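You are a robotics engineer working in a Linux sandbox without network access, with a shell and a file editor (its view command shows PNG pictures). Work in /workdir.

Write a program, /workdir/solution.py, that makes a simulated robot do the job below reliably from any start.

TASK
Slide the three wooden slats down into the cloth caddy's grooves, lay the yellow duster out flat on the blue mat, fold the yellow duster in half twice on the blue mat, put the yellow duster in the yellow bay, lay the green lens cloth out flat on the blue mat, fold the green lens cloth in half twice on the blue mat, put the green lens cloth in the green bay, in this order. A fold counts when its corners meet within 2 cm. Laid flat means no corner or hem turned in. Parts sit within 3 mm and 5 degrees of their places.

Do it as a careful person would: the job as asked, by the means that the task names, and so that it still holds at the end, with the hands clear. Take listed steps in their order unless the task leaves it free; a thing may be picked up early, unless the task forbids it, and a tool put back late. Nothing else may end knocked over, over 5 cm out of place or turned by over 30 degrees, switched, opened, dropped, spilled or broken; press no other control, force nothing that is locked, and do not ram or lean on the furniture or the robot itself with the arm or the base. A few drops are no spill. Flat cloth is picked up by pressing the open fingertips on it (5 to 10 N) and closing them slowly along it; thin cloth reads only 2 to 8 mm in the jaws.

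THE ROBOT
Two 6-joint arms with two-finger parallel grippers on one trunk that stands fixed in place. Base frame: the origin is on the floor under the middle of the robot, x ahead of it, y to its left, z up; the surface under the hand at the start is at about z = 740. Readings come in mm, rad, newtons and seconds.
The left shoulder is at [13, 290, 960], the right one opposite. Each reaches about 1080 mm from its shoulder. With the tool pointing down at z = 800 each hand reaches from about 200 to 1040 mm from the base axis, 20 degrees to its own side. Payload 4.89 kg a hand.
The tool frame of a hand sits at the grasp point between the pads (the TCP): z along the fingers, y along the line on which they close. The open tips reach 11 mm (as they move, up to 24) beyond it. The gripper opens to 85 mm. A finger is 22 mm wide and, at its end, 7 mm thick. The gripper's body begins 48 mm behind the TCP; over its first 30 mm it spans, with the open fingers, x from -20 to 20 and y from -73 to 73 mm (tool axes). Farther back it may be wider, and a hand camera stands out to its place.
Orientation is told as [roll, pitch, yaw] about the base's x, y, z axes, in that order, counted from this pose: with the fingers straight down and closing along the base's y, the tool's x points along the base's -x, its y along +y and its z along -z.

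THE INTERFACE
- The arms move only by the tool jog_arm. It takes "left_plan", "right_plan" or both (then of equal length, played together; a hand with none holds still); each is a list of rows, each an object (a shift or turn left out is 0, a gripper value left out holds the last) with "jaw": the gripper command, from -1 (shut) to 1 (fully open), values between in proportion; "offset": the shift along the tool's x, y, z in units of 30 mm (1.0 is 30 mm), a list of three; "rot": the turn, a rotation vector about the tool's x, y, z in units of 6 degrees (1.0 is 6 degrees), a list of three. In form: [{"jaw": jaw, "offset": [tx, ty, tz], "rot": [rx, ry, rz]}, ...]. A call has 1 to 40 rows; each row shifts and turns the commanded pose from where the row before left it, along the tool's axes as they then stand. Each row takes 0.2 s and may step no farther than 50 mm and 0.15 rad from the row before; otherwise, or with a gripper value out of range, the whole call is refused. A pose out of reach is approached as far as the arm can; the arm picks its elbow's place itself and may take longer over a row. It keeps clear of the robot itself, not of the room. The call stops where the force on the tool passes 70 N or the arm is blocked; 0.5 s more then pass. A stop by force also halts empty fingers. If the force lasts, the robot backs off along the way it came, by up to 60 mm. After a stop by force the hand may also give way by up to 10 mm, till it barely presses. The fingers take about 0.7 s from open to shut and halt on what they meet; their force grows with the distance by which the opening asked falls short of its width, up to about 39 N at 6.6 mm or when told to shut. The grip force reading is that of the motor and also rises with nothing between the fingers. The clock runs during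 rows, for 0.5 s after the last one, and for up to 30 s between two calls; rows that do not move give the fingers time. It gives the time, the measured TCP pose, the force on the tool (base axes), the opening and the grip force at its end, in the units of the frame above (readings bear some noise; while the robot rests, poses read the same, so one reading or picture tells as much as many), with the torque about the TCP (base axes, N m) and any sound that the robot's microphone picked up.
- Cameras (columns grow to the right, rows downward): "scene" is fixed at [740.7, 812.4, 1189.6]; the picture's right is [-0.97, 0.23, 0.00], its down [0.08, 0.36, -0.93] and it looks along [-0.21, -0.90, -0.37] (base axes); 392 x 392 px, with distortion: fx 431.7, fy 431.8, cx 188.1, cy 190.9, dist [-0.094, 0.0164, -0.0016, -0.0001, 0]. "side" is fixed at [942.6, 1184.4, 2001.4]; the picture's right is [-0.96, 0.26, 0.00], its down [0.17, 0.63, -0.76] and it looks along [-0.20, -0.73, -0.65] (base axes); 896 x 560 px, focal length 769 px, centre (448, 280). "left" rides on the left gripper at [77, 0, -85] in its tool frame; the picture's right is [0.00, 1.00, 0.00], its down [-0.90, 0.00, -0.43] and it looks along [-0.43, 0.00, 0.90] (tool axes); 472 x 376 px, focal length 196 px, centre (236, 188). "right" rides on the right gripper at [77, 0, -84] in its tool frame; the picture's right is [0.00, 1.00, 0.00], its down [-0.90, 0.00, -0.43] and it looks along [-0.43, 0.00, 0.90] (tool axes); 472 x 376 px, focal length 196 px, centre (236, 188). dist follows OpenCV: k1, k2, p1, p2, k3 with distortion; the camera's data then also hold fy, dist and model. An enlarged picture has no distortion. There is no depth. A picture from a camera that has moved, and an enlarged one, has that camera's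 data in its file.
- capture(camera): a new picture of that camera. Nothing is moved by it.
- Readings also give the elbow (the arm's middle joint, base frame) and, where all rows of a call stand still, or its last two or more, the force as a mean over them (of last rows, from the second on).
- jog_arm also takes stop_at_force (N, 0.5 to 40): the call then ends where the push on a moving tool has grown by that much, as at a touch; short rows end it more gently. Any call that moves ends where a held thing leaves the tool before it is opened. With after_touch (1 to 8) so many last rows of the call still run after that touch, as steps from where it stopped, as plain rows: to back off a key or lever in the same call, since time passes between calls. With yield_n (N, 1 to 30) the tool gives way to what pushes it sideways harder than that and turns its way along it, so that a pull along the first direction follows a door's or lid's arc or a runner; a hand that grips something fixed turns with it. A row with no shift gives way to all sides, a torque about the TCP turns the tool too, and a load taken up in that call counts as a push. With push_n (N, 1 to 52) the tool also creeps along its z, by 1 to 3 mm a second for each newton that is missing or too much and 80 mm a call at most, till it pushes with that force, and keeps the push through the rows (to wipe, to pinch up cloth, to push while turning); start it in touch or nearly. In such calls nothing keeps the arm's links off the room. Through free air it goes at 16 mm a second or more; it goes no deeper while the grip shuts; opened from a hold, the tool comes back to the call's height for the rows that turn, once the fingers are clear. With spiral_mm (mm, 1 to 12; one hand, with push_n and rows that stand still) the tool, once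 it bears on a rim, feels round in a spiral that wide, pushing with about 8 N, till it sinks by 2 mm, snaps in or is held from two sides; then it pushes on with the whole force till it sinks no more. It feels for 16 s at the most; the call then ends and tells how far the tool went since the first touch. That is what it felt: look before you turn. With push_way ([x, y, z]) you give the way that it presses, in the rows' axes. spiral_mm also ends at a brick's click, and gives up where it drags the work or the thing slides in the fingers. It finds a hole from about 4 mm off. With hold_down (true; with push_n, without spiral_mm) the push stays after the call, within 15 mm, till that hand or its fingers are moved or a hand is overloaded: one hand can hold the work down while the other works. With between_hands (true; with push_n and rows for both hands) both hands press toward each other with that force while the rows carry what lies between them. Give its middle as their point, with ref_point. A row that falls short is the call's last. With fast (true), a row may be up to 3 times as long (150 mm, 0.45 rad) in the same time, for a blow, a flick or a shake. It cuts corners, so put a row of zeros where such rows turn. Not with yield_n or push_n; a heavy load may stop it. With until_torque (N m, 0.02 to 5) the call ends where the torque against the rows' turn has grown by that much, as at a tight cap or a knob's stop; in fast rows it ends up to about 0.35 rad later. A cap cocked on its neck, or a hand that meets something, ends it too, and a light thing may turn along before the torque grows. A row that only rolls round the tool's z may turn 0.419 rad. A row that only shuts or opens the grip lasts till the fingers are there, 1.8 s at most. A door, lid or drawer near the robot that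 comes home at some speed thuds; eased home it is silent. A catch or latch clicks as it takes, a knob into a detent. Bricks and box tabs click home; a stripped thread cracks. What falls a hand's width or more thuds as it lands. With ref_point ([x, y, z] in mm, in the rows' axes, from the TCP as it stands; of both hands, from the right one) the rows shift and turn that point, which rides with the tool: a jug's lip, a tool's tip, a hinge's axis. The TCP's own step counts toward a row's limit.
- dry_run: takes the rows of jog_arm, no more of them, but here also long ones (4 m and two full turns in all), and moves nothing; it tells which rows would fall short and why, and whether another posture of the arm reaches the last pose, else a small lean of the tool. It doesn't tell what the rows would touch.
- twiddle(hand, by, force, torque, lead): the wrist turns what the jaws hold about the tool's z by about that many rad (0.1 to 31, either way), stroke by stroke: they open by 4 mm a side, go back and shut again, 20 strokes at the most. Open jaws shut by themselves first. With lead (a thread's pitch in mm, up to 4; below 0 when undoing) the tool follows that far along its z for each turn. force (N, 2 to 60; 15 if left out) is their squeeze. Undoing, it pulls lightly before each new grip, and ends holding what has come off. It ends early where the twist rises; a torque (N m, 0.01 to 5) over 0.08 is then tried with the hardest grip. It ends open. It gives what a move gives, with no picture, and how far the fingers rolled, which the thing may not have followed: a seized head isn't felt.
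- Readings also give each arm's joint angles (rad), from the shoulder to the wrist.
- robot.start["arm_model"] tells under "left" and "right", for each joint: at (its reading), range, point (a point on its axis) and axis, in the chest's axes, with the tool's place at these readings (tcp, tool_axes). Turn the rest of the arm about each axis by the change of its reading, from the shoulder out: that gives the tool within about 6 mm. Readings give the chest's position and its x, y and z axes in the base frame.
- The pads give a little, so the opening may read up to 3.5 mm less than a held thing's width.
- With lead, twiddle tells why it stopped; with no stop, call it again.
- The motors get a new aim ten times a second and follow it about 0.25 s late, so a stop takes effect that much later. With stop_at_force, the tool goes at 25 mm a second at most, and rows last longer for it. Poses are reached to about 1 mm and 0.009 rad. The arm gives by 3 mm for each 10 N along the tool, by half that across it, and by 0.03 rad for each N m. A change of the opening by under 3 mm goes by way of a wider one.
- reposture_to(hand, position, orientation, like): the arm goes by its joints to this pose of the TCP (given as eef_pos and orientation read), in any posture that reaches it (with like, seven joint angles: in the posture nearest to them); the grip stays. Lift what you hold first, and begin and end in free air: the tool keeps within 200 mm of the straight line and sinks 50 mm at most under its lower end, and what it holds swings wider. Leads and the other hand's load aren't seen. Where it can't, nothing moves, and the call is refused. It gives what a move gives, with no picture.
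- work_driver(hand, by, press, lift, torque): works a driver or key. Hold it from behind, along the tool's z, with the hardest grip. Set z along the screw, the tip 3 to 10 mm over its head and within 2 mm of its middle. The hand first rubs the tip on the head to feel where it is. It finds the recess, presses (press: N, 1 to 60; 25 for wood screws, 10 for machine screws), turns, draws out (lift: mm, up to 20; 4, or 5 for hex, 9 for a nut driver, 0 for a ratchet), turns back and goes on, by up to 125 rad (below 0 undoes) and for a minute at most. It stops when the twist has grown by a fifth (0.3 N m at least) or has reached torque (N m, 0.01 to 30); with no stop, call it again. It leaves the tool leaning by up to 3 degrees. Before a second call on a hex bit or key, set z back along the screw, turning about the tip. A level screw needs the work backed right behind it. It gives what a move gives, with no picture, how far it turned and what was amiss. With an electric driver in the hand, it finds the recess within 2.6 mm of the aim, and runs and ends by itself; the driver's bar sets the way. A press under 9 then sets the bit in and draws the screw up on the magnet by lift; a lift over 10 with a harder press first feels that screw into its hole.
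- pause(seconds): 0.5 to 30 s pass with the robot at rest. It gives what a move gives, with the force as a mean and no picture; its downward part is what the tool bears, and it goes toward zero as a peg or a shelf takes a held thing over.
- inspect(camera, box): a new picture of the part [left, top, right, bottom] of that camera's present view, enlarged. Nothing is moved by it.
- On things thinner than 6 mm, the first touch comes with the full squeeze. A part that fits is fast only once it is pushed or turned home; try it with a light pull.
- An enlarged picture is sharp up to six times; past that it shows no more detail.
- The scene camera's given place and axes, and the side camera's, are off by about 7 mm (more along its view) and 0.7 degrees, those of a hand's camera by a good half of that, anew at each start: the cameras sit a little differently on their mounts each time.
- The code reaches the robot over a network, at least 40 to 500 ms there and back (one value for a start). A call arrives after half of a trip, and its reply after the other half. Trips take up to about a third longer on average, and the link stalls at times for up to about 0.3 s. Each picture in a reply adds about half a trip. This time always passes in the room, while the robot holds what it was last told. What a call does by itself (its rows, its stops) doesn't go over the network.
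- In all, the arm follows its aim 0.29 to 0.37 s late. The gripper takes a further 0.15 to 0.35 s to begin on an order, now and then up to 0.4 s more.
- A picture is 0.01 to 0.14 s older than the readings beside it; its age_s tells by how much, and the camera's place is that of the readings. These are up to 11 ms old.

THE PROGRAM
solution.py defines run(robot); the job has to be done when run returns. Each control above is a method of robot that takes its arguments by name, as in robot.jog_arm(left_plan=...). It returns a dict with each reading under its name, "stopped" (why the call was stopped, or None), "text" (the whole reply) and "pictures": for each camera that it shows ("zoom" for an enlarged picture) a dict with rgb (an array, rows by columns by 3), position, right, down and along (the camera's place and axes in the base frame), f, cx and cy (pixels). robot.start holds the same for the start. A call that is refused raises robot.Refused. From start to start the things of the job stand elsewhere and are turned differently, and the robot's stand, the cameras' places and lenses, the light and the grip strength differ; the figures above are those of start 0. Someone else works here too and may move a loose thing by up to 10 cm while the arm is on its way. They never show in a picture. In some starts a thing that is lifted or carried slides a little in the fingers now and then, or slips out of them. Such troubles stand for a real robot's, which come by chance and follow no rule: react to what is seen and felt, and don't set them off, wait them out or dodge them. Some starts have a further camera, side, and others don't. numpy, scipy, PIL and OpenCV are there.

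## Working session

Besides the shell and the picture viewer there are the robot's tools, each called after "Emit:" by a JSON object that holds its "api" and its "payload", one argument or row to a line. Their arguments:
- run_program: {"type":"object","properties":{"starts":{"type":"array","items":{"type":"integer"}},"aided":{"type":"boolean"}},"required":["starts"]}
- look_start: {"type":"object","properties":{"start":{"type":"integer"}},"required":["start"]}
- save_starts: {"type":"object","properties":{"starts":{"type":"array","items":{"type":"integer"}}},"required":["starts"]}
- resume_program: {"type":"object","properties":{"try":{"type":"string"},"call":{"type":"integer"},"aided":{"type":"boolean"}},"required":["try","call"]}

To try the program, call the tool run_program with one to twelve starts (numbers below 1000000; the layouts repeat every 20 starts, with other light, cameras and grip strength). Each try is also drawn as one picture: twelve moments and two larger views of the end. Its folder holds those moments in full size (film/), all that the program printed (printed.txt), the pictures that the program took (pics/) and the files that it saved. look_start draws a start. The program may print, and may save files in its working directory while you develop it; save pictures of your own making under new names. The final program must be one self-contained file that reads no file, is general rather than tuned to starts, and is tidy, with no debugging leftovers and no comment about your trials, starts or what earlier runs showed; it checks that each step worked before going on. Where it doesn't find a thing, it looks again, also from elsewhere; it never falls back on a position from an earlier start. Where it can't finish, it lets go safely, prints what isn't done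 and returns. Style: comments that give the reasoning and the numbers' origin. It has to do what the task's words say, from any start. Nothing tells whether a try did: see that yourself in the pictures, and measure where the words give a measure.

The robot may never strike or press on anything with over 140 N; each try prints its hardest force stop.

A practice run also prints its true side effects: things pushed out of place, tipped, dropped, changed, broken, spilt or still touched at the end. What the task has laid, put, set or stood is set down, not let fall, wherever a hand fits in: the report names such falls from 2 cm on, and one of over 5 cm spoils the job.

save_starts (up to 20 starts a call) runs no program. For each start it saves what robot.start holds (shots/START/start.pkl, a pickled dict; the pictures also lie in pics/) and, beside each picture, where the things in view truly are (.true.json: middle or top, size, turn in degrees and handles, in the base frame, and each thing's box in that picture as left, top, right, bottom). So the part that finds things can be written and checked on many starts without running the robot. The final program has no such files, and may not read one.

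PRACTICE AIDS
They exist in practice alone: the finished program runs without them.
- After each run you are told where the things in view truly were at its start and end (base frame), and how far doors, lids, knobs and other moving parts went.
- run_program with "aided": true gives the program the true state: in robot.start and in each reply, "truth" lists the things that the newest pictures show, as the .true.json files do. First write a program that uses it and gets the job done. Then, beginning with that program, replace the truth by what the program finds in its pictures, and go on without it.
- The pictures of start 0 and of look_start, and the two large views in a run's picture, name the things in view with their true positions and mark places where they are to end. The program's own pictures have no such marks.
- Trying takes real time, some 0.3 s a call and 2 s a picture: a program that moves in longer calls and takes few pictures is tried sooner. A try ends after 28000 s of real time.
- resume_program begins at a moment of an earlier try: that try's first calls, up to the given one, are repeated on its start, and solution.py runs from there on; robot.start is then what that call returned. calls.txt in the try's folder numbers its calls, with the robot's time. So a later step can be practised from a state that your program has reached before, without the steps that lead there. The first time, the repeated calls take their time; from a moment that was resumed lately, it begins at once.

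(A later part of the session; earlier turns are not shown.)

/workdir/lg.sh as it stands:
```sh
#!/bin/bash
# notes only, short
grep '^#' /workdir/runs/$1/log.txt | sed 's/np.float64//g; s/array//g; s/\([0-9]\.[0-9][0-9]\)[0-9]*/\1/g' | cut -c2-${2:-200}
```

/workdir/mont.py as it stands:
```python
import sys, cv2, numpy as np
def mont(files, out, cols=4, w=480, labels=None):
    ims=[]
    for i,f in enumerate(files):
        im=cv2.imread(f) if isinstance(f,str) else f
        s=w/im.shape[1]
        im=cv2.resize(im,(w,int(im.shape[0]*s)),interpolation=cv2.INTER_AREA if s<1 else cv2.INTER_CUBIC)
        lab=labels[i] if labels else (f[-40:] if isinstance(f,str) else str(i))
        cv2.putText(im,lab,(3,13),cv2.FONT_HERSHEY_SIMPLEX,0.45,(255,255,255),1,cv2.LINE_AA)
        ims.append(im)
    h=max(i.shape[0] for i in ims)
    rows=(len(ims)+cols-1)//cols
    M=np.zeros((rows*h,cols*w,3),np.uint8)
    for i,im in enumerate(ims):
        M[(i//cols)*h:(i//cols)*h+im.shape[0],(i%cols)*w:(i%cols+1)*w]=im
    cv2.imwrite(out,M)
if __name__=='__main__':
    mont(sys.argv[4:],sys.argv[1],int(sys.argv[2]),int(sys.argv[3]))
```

```bash
cd /workdir; for d in runs/023_*; do echo == $d; ./lg.sh $(basename $d) 170 | grep -E "^t=[0-9]+ (fold|stow|INBAY|again|FLAT|TROUBLE)|pinched" | awk '/fold |stow /{p=1} p' | grep -A1 -E "fold |stow |fold2|INBAY" | grep -v '^--' | cut -c1-170 | head -24; done
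```

```text
== runs/023_start0
t=478 fold 1.50 {'right': 0.0, 'left': 0.0} {'right': 0.0, 'left': 0.0} -0.7 [-0.8  0.6]
t=495 pinched [2.5, 2.4] [2.5, 2.4]
t=516 fold 0.87 {'right': -8.88e-16, 'left': -8.88e-16} {'right': 0.17, 'left': 0.17} 0.0 [-1. -0.]
t=531 pinched [2.5, 4.2] [2.5, 4.2]
t=553 fold2 0.28 [132.7 171.2 158.  140.5] [ 0.9  2.  34.9  6.4] [ 1.1 24.7 32.1  4.3] 5 11
t=553 stow X -0.00 {'left': -2.22e-16} {'left': 0.0} -1.57 {'left': 0.0}
t=567 pinched [2.0] [2.0]
t=589 INBAY TRUE d[115 123 134 136 155 200] z[ 9 13 20 11] top 67.0
t=614 pinched [2.1] [2.1]
t=1031 fold 0.67 {'right': 0.0, 'left': 0.0} {'right': 0.0, 'left': 0.17} 0.0 [-1. -0.]
t=1046 pinched [3.3, 1.6] [3.3, 1.6]
t=1068 fold2 0.34 [203.6 139.  217.7 142. ] [47.   1.8 13.2  0.7] [35.6 10.2 10.  43.3] 5 17
t=1068 fold 1.38 {'left': 0.0, 'right': 0.0} {'left': 0.17, 'right': 0.17} 0.0 [-1. -0.]
t=1084 pinched [3.2, 3.5] [3.2, 3.4]
t=1104 fold2 0.27 [165.5 177.   99.2 150.6] [33.1 16.8  2.1  4.2] [27.  20.2 11.5 26. ] 28 22
t=1104 stow X 0.24 {'right': 2.22e-16} {'right': 0.0} -1.57 {'right': 0.0}
t=1119 pinched [2.6] [2.4]
t=1137 INBAY TRUE d[ 91 145 151 159 160 220] z[34 27 15 31] top 57.0
== runs/023_start1
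t=325 fold -0.33 {'right': 0.0, 'left': 0.0} {'right': 0.0, 'left': 0.0} -0.7 [-0.8  0.6]
t=340 pinched [2.6, 2.4] [2.6, 2.4]
t=359 fold 0.87 {'right': 0.0, 'left': 0.0} {'right': 0.17, 'left': 0.17} 0.0 [-1. -0.]
t=374 pinched [5.1, 3.1] [4.3, 3.1]
t=396 fold2 0.26 [138.7 141.  137.3 141. ] [2.2 2.8 1.8 2.4] [1.1 1.5 1.9 1.2] 2 2
t=396 stow X -0.00 {'left': 2.22e-16} {'left': 0.0} -1.58 {'left': 0.0}
t=409 pinched [4.9] [3.9]
t=432 INBAY TRUE d[131 133 138 142 192 193] z[16 13 13 15] top 30.0
t=455 pinched [2.6] [2.6]
t=840 fold -0.00 {'right': 0.0, 'left': 0.0} {'right': 0.0, 'left': 0.0} -0.7 [-0.8  0.6]
t=855 pinched [3.1, 2.3] [2.2, 1.9]
t=875 fold 0.88 {'right': -4.44e-16, 'left': -4.44e-16} {'right': 0.17, 'left': 0.17} 0.0 [-1. -0.]
t=891 pinched [4.1, 4.5] [2.7, 4.5]
t=912 fold2 0.29 [131.  187.2 169.5 139. ] [ 1.7  1.9 52.8  6.5] [ 0.9 41.8 47.9  4.8] 5 18
t=912 stow X 0.02 {'right': -4.44e-16} {'right': 0.0} -1.58 {'right': 0.0}
t=926 pinched [2.3] [2.3]
t=945 INBAY TRUE d[123 127 129 130 180 180] z[ 5 14 27  5] top 54.0
== runs/023_start10
t=180 fold -1.50 {'right': 0.0, 'left': 0.0} {'right': 0.0, 'left': 0.0} -0.7 [-0.8  0.6]
t=194 pinched [2.4, 2.2] [2.4, 2.2]
== runs/023_start11
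t=272 fold -0.02 {'right': 0.0, 'left': 0.0} {'right': 0.0, 'left': 0.0} -0.7 [-0.8  0.6]
t=285 pinched [2.4, 2.4] [2.4, 2.4]
t=304 fold 0.88 {'right': 0.0, 'left': 0.0} {'right': 0.17, 'left': 0.17} 0.0 [-1. -0.]
t=319 pinched [2.4, 5.7] [2.4, 2.9]
== runs/023_start12
t=493 fold 1.60 {'left': 6.66e-16, 'right': 6.66e-16} {'left': 0.0, 'right': 0.0} -0.7 [-0.8  0.6]
t=508 pinched [2.6, 3.4] [2.6, 2.9]
t=527 fold 0.86 {'right': -4.44e-16, 'left': -4.44e-16} {'right': 0.17, 'left': 0.17} 0.0 [-1. -0.]
t=542 pinched [2.2, 3.4] [2.2, 3.3]
t=562 fold2 0.29 [132.3 182.5 168.6 137.2] [ 0.9  1.5 50.7  3.8] [ 1.1 40.  45.9  3.6] 4 18
t=562 stow X -0.03 {'left': 0.0} {'left': 0.0} -1.57 {'left': 0.0}
t=576 pinched [2.1] [2.1]
t=599 INBAY TRUE d[113 114 127 129 152 183] z[ 5 34  6 13] top 50.0
t=621 pinched [2.6] [2.6]
t=844 fold 1.62 {'left': -4.44e-16, 'right': -4.44e-16} {'left': 0.0, 'right': 0.0} -0.7 [-0.8  0.6]
t=859 pinched [2.5, 2.6] [2.5, 2.6]
t=879 fold 0.87 {'right': -4.44e-16, 'left': -4.44e-16} {'right': 0.17, 'left': 0.17} 0.0 [-1. -0.]
t=893 pinched [4.2, 3.4] [2.5, 3.4]
t=914 fold2 0.26 [137.4 147.5 140.3 140.5] [2.7 2.2 7.7 5.6] [1.1 6.1 1.5 4.3] 1 2
t=914 stow X -0.01 {'left': 0.0} {'left': 0.0} -1.57 {'left': 0.0}
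t=928 pinched [3.9] [2.1]
t=949 INBAY TRUE d[101 125 157 158 183 204] z[ 5 10 10  5] top 65.0
== runs/023_start17
t=231 fold 0.03 {'right': -4.44e-16, 'left': -4.44e-16} {'right': 0.0, 'left': 0.0} -0.7 [-0.8  0.6]
t=245 pinched [2.2, 2.4] [2.2, 2.4]
== runs/023_start18
t=468 fold 1.56 {'left': 0.0, 'right': 0.0} {'left': 0.0, 'right': 0.0} -0.7 [-0.8  0.6]
t=483 pinched [2.4, 2.3] [2.4, 2.3]
t=502 fold 0.85 {'right': -4.44e-16, 'left': -4.44e-16} {'right': 0.17, 'left': 0.17} 0.0 [-1. -0.]
t=516 pinched [2.5, 5.7] [2.5, 2.9]
== runs/023_start19
t=583 fold -0.02 {'right': 0.0, 'left': 0.0} {'right': 0.0, 'left': 0.17} 0.0 [-1. -0.]
t=597 pinched [5.6, 2.2] [2.5, 2.2]
== runs/023_start2
t=617 fold 1.57 {'right': 4.44e-16, 'left': 4.44e-16} {'right': 0.0, 'left': 0.0} -0.7 [-0.8  0.6]
t=634 pinched [2.5, 2.3] [2.5, 2.3]
== runs/023_start3
t=277 fold 0.44 {'right': -4.44e-16, 'left': -4.44e-16} {'right': 0.0, 'left': 0.0} -0.7 [-0.8  0.6]
t=293 pinched [2.4, 2.3] [2.4, 2.3]
t=316 fold 0.86 {'right': -8.88e-16, 'left': -8.88e-16} {'right': 0.17, 'left': 0.17} 0.0 [-1. -0.]
t=333 pinched [4.8, 3.2] [4.5, 3.2]
t=362 fold2 0.26 [140.3 139.3 140.3 137.9] [0.6 4.5 2.3 2.1] [2.  1.5 1.3 1. ] 2 1
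t=362 stow Y -0.00 {'left': 1.57} {'left': 0.0} -1.55 {'left': 0.0}
t=379 pinched [2.0] [2.0]
t=404 INBAY TRUE d[ 28 129 178 181 182 190] z[ 7 57 45 57] top 93.0
t=432 pinched [1.8] [0.0]
t=647 fold 0.05 {'right': -4.44e-16, 'left': -4.44e-16} {'right': 0.0, 'left': 0.0} -0.7 [-0.8  0.6]
t=663 pinched [2.2, 2.4] [2.2, 2.4]
t=684 fold 0.86 {'right': 0.0, 'left': 0.0} {'right': 0.17, 'left': 0.17} 0.0 [-1. -0.]
t=702 pinched [4.5, 3.7] [4.5, 2.9]
t=726 fold2 0.26 [139.4 140.1 136.6 140. ] [1.7 2.1 2.7 2.2] [1.2 1.3 2.1 2.6] 3 2
t=726 stow Y 4.44e-16 {'left': -1.57} {'left': 0.0} 4.73 {'left': 0.0}
t=746 pinched [5.3] [5.3]
t=776 INBAY TRUE d[103 131 133 138 169 185] z[ 5 12 12 18] top 37.0
== runs/023_start4
t=445 fold 1.23 {'right': -4.44e-16, 'left': -4.44e-16} {'right': 0.0, 'left': 0.0} -0.7 [-0.8  0.6]
t=458 pinched [3.0, 2.2] [3.0, 2.2]
t=477 fold 0.86 {'right': 4.44e-16, 'left': 4.44e-16} {'right': 0.17, 'left': 0.17} 0.0 [-1. -0.]
t=490 pinched [2.6, 4.5] [2.6, 3.5]
== runs/023_start5
t=257 fold 0.06 {'right': 0.0, 'left': 0.0} {'right': 0.0, 'left': 0.0} -0.7 [-0.8  0.6]
t=271 pinched [5.0, 2.4] [2.4, 2.4]
```

```bash
cd /workdir; ls runs/023_*/o*grip.png runs/023_*/o*packet.png runs/023_*/o*carry.png
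```

```text
runs/023_start0/o20_packet.png
runs/023_start0/o21_grip.png
runs/023_start0/o22_carry.png
runs/023_start0/o46_packet.png
runs/023_start0/o47_grip.png
runs/023_start0/o48_carry.png
runs/023_start1/o18_packet.png
runs/023_start1/o19_grip.png
runs/023_start1/o20_carry.png
runs/023_start1/o43_packet.png
runs/023_start1/o44_grip.png
runs/023_start1/o45_carry.png
runs/023_start12/o22_packet.png
runs/023_start12/o23_grip.png
runs/023_start12/o24_carry.png
runs/023_start12/o43_packet.png
runs/023_start12/o44_grip.png
runs/023_start12/o45_carry.png
runs/023_start3/o12_packet.png
runs/023_start3/o13_grip.png
runs/023_start3/o14_carry.png
runs/023_start3/o32_packet.png
runs/023_start3/o33_grip.png
runs/023_start3/o34_carry.png
```

```bash
cd /workdir; python3 mont.py v/m.png 6 320 runs/023_start1/o{18_packet,19_grip,20_carry}.png runs/023_start12/o{43_packet,44_grip,45_carry}.png runs/023_start3/o{12_packet,13_grip,14_carry}.png runs/023_start3/o{32_packet,33_grip,34_carry}.png runs/023_start1/o{43_packet,44_grip,45_carry}.png runs/023_start0/o{20_packet,21_grip,22_carry}.png; ls runs/023_start1 | head -60
```

```text
calls.txt
film
film.png
log.txt
o01.png
o02.png
o03.png
o04.png
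o05.png
o06.png
o07.png
o08.png
o09.png
o10_hang.png
o11_dl.png
o12_dr.png
o13.png
o14_hang.png
o15_dl.png
o16_dr.png
o17.png
o18.png
o18_packet.png
o19_grip.png
o20_carry.png
o21_bay.png
o22_bay.png
o23.png
o24.png
o25.png
o26.png
o27.png
o28.png
o29.png
o30.png
o31.png
o32.png
o33.png
o34.png
o35_hang.png
o36_dl.png
o37_dr.png
o38.png
o39_hang.png
o40_dl.png
o41_dr.png
o42.png
o43.png
o43_packet.png
o44_grip.png
o45_carry.png
o46_bay.png
o47_bay.png
pics
printed.txt
slats.pkl
solution.py
```

View /workdir/v/m.png

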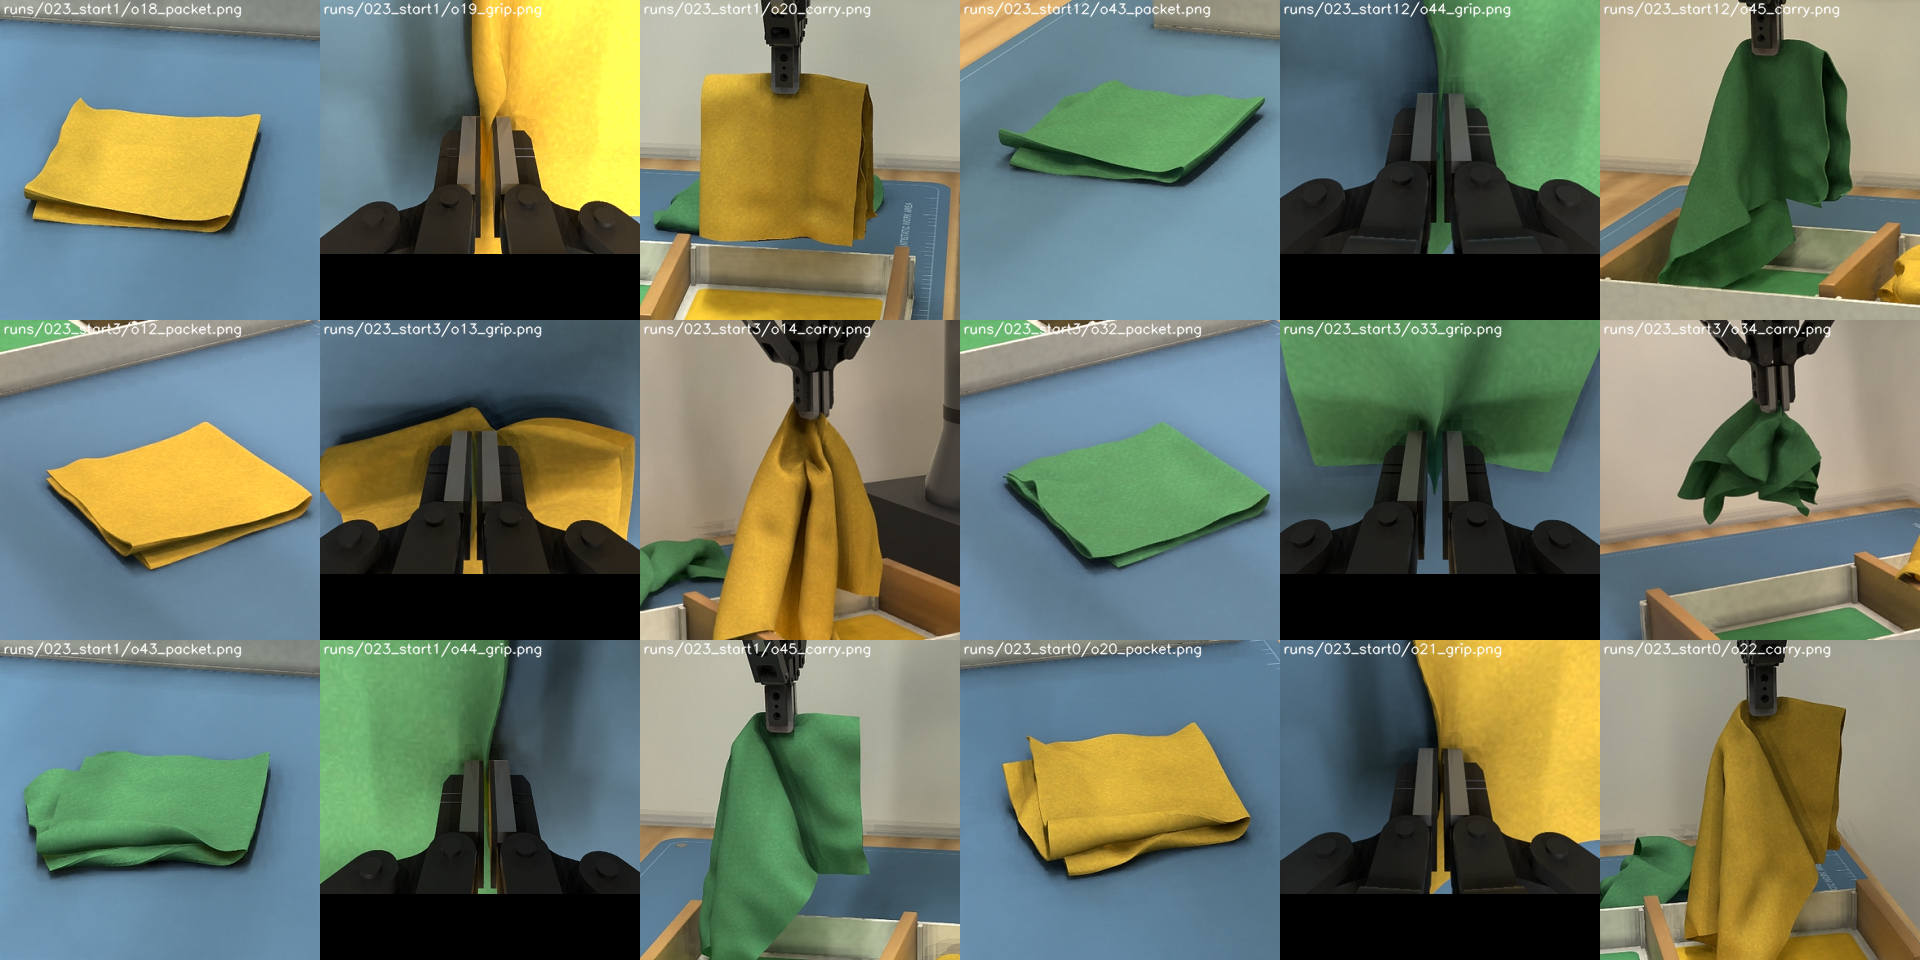

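```bash
cd /workdir; for n in 1 3 5 11 17 19; do echo == $n; ./lg.sh 023_start$n 150 | grep -E "outline|FLAT|TROUBLE|SLIP|NO PLAN|fold1" | sed 's/  */ /g' | cut -c1-130; done
```

```text
== 1
t=161 outline None 0.33 [172.6 158.1 195. 183. ] [16. 35.1 1.2 55. ] [25.4 30.9 44.8 47.7] 5 20
t=207 outline face up 0.77 [271.3 252.9 221.8 212.6] [ 3.7 9.8 3.8 18.6] [ 6.2 5.8 15.2 13.9] 23 13
t=244 outline face up 0.98 [274.2 269.3 263.5 274.5] [0.9 6.3 5.6 4.1] [1.3 4.2 2.3 4.4] 5 3
t=247 outline face up 0.98 [274. 269.1 263.3 274.3] [0.8 5.8 5.7 4. ] [1.3 4.2 2.2 4.3] 5 3
t=250 outline face up 0.98 [274. 270.5 263.2 272.9] [2.2 6.4 5.7 4.1] [1.7 4.4 2.2 4.2] 5 3
t=253 outline face up 0.98 [274. 269. 263.3 274.2] [0.9 6.4 5.8 3.9] [1.3 4.2 2. 4.2] 5 3
t=256 outline face up 0.98 [274. 270.4 263.2 272.8] [2.2 7. 5.6 3.9] [1.6 4.5 2. 4. ] 5 3
t=285 outline face down 0.77 [217.5 266.7 220.1 268.8] [ 2.4 3.2 10. 8.1] [ 1.4 15.7 4.9 5.1] 5 1
t=325 outline face up 0.99 [273.2 273.5 270.5 270.8] [1.6 3.9 1.7 1.9] [3. 2.2 1.9 1.9] 2 1
t=325 FLAT
t=359 fold1 0.51 [138.5 277.9 135.7 271.1] [0.1 5.6 2.1 1. ] [1.4 2.8 2.1 2. ] 2 2
t=443 outline None 0.27 [131.4 243.8 132.6 225.6] [ 9.5 59.8 45.8 28.3] [52.2 52. 39.3 35.4] 4 23
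t=480 outline face up 0.38 [336.2 145.1 390. 93.5] [ 11.5 3.6 102. 49.6] [11.1 93.6 89.1 44.4] 7 22
t=527 outline face up 0.54 [260.8 247.5 352.3 136.4] [ 10.1 14.6 125.5 16.1] [ 7.4 111. 110.2 10.1] 5 38
t=565 outline face up 0.86 [269.8 251.4 257.5 246.3] [ 2.7 5.8 27.5 1. ] [ 2.3 21.3 16.7 2.2] 11 3
t=598 outline face down 0.67 [273.2 191.5 249.9 194.9] [10.2 5.5 0.8 4.6] [6.8 1.9 5.1 2.8] 6 6
t=619 outline None 0.66 [262.2 186.3 252.1 199.5] [14.3 2.5 1.1 6.3] [12.5 2.6 3.8 3.4] 3 5
t=641 SLIP [1.0]
t=652 outline face up 0.37 [ 80.4 252.8 186.6 308.1] [ 0.6 48.9 20. 73.2] [46.1 38.8 65.1 55.5] 14 28
t=691 outline face up 0.42 [274.8 313.4 147.7 229.9] [ 9.3 187.4 0.8 8.3] [175.3 169.3 2.3 4.3] 6 33
t=736 outline face up 0.59 [262.5 253.7 179.7 211.3] [ 1.6 7.2 37.2 34.3] [ 2. 28.3 30.6 28.4] 4 22
t=775 outline face up 0.93 [271.4 266. 238.7 273.7] [5.1 3.5 2.1 1.3] [2.5 1.9 2.1 5. ] 5 9
t=804 outline face down 0.74 [202.5 270.3 213.4 272.7] [ 0.9 0.6 0.5 20.8] [ 1. 2. 8.9 18.1] 3 3
t=840 outline face up 0.98 [267.6 273.2 270.2 267.9] [2.3 2. 3. 4.7] [1.6 3.6 1.2 2.1] 4 2
t=840 FLAT
t=875 fold1 0.51 [137.7 286.2 135. 271.2] [ 7.4 3.2 12.4 6.6] [2.8 2.5 7.5 1.5] 2 4
== 3
t=181 outline None 0.35 [175.3 176.1 191.4 190.9] [23. 27.9 1. 53.5] [18.6 23. 43.4 46.1] 2 19
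t=231 outline face up 0.85 [273.3 202.7 269. 272.2] [12.5 3.6 1.1 1.1] [6. 3.2 2.1 1.7] 7 15
t=277 outline face up 1.00 [273.2 272.2 273.2 272.2] [4.6 4.7 1.1 0.2] [2.8 2.1 3.7 1.3] 4 0
t=277 FLAT
t=316 fold1 0.50 [134.8 274.7 137.6 277.4] [1.2 1.1 1.7 1.7] [1.2 1.3 1.3 1.2] 1 1
t=418 outline None 0.27 [130.2 242.8 134.1 226.8] [ 9.6 61.7 45.2 28.2] [54.2 53.3 38.5 35.3] 5 23
t=444 outline None 0.28 [130.8 243.4 142.5 219.2] [ 9.2 57.6 52.1 25. ] [50.1 49.2 46.7 35.1] 4 23
t=483 outline face up 0.37 [112.8 361.2 117.8 302.7] [26.8 27.1 0.3 74.8] [24.3 12.8 69. 66.3] 5 24
t=529 outline face up 0.57 [253.1 240.9 354.1 152.9] [ 4.5 10.1 108.3 24.5] [ 2. 96.2 89.1 16.6] 2 34
t=571 outline face up 0.91 [272. 276.6 258.1 248.5] [ 3. 2.8 23.2 21.8] [ 2. 10.1 19. 7.5] 14 9
t=606 outline face down 0.78 [230.1 279.3 194.1 271.2] [6.6 2.4 1. 1. ] [4.5 2.1 1.8 2.7] 5 7
t=647 outline face up 0.99 [267.6 273.6 275.8 268.1] [3.2 0.5 3.4 5.5] [3.5 2.4 2.6 1.7] 4 2
t=647 FLAT
t=684 fold1 0.51 [135.7 278.1 138.4 276.7] [1. 1.1 6.6 0.7] [2. 5.2 1.1 2.9] 2 1
== 5
t=131 outline None 0.35 [172.5 175.1 192.4 190.8] [22.8 25.8 1. 54. ] [17. 21. 43.8 46.4] 3 19
t=173 outline face up 0.85 [253.5 233. 270.7 254. ] [16.1 1.7 6.4 1.7] [12.5 3.8 3.1 11.3] 13 5
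t=204 outline face down 0.76 [222.5 275.8 198.9 257.3] [1.2 9.5 6. 9.7] [ 5. 5.5 11.4 7.6] 11 6
t=238 outline face up 0.97 [274.4 260.7 266.4 274.2] [5.8 1.1 1.5 2.4] [5.3 4.1 1.9 2.1] 5 2
t=257 outline face up 0.98 [273.8 266.9 268.3 272.4] [3.5 1.5 0.5 2.3] [2.9 1.9 1.4 1.8] 2 2
t=257 FLAT
== 11
t=159 outline None 0.38 [156.6 192.1 209.3 180.7] [21.4 2.7 23.1 49.3] [16.3 19. 38.3 42.8] 9 21
t=201 outline face up 0.87 [274.9 244.6 240.7 255.7] [1. 4.8 0.4 1. ] [11.1 3.4 1.9 1.8] 14 9
t=236 outline face down 0.77 [207.3 275.1 218.1 271.3] [25. 3.9 3.3 0.9] [16.2 2.4 5.2 16.2] 5 4
t=272 outline face up 0.99 [269.3 271.2 272. 271.3] [2.4 6.3 0.6 2.4] [4.9 4.5 1.9 1.9] 5 1
t=272 FLAT
t=304 fold1 0.50 [135.9 276.3 135.9 273.6] [2.3 2.2 6.1 1.1] [1.6 3.8 1.1 4.1] 2 2
== 17
t=151 outline None 0.38 [153.7 206. 198.3 178.3] [19.8 5. 20.7 46.1] [15.2 15.6 35.9 40.3] 3 22
t=193 outline face up 0.82 [248.7 263.8 203.9 270.4] [0.5 1.6 6.3 0.9] [ 3. 10.4 5. 2.3] 11 9
t=231 outline face up 0.99 [269.9 269.7 272.6 272.4] [6.4 2.4 2.1 3.1] [3.5 2. 3.5 1.5] 4 1
t=231 FLAT
== 19
t=167 SLAT TROUBLE a slat wouldn't go into its groove
t=180 outline None 0.37 [150.4 177.6 198.5 190.4] [26.4 1.6 15.1 48.1] [20.9 13.1 37.8 41.3] 15 14
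t=221 outline face up 0.74 [289.8 287.7 243.3 191.9] [ 7.9 50.6 6.2 1.1] [33.5 40.7 1.7 4. ] 9 27
t=259 outline face up 0.83 [296.1 280.5 207.1 251.8] [ 5.6 30.7 19.2 0.9] [13.4 34.4 8.9 1.6] 5 17
t=296 outline face up 0.92 [269.8 268.8 256.3 271. ] [ 3.7 43.4 1.1 14.7] [33.4 31.3 7.4 8.1] 2 3
t=324 outline face down 0.80 [269.7 214.1 271.6 233. ] [ 4.4 5.9 20. 5.3] [ 4.3 11.5 6.9 2.7] 5 3
t=358 outline face up 0.98 [272.6 267.3 272.6 275.5] [12.3 0.9 17.6 4.4] [7.1 9.2 6.8 5.3] 2 1
t=385 outline face down 0.78 [216.5 263.8 216.5 278.9] [17.9 4.8 5.1 2.8] [9.5 4.3 1.4 5.6] 5 2
t=419 outline face up 0.94 [255.7 262.5 266.5 278.1] [13.6 0.6 12.4 5.7] [13.3 8.1 2.1 4.4] 5 3
t=450 outline face down 0.76 [200.1 270.7 221.8 271.8] [2. 6.1 5.1 2. ] [1.2 9.9 5.8 9.1] 7 5
t=484 outline face up 0.98 [274.1 267.8 271.5 267.8] [2. 9.8 0.8 4. ] [4.1 4.9 3.3 3. ] 5 1
t=504 SLIP [0.0, 1.9]
t=512 outline None 0.81 [272.3 232.3 277.7 208. ] [ 3.9 3.5 10.6 6.6] [1.9 6.9 3.4 1.9] 2 6
t=544 outline face down 0.70 [233.7 223.4 224.9 232.2] [15.7 7.7 4. 2.3] [10.1 3.1 18.1 5.9] 21 5
t=579 TROUBLE it couldn't be laid flat
```

```bash
cd /workdir; for n in 0 1 3 4 11 12 18; do ./lg.sh 023_start$n 150 | grep -B1 -E "fold1" | grep pic | sed "s/^/$n /" | cut -c1-30; done; ls runs/023_start0 runs/023_start12 | grep -E "_d[lr]" | tr '\n' ' '
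```

```text
0 t=516 pic 15 TRUE d[134 138 
1 t=359 pic 13 TRUE d[136 136 
1 t=875 pic 38 TRUE d[127 128 
3 t=316 pic 7 TRUE d[135 138 2
3 t=684 pic 27 TRUE d[136 136 
4 t=477 pic 16 TRUE d[134 138 
11 t=304 pic 8 TRUE d[134 138 
12 t=527 pic 17 TRUE d[134 136
12 t=879 pic 38 TRUE d[135 136
18 t=502 pic 16 TRUE d[136 138
o13_dl.png o14_dr.png o17_dl.png o18_dr.png o39_dl.png o40_dr.png o43_dl.png o44_dr.png o15_dl.png o16_dr.png o19_dl.png o20_dr.png o36_dl.png o37_dr.png o40_dl.png o41_dr.png 
```

```bash
cd /workdir; R=runs/023_start; python3 mont.py v/m.png 5 390 ${R}0/o15.png ${R}1/o13.png ${R}1/o38.png ${R}3/o07.png ${R}3/o27.png ${R}4/o16.png ${R}11/o08.png ${R}12/o17.png ${R}12/o38.png ${R}18/o16.png
```

```text
(no output)
```

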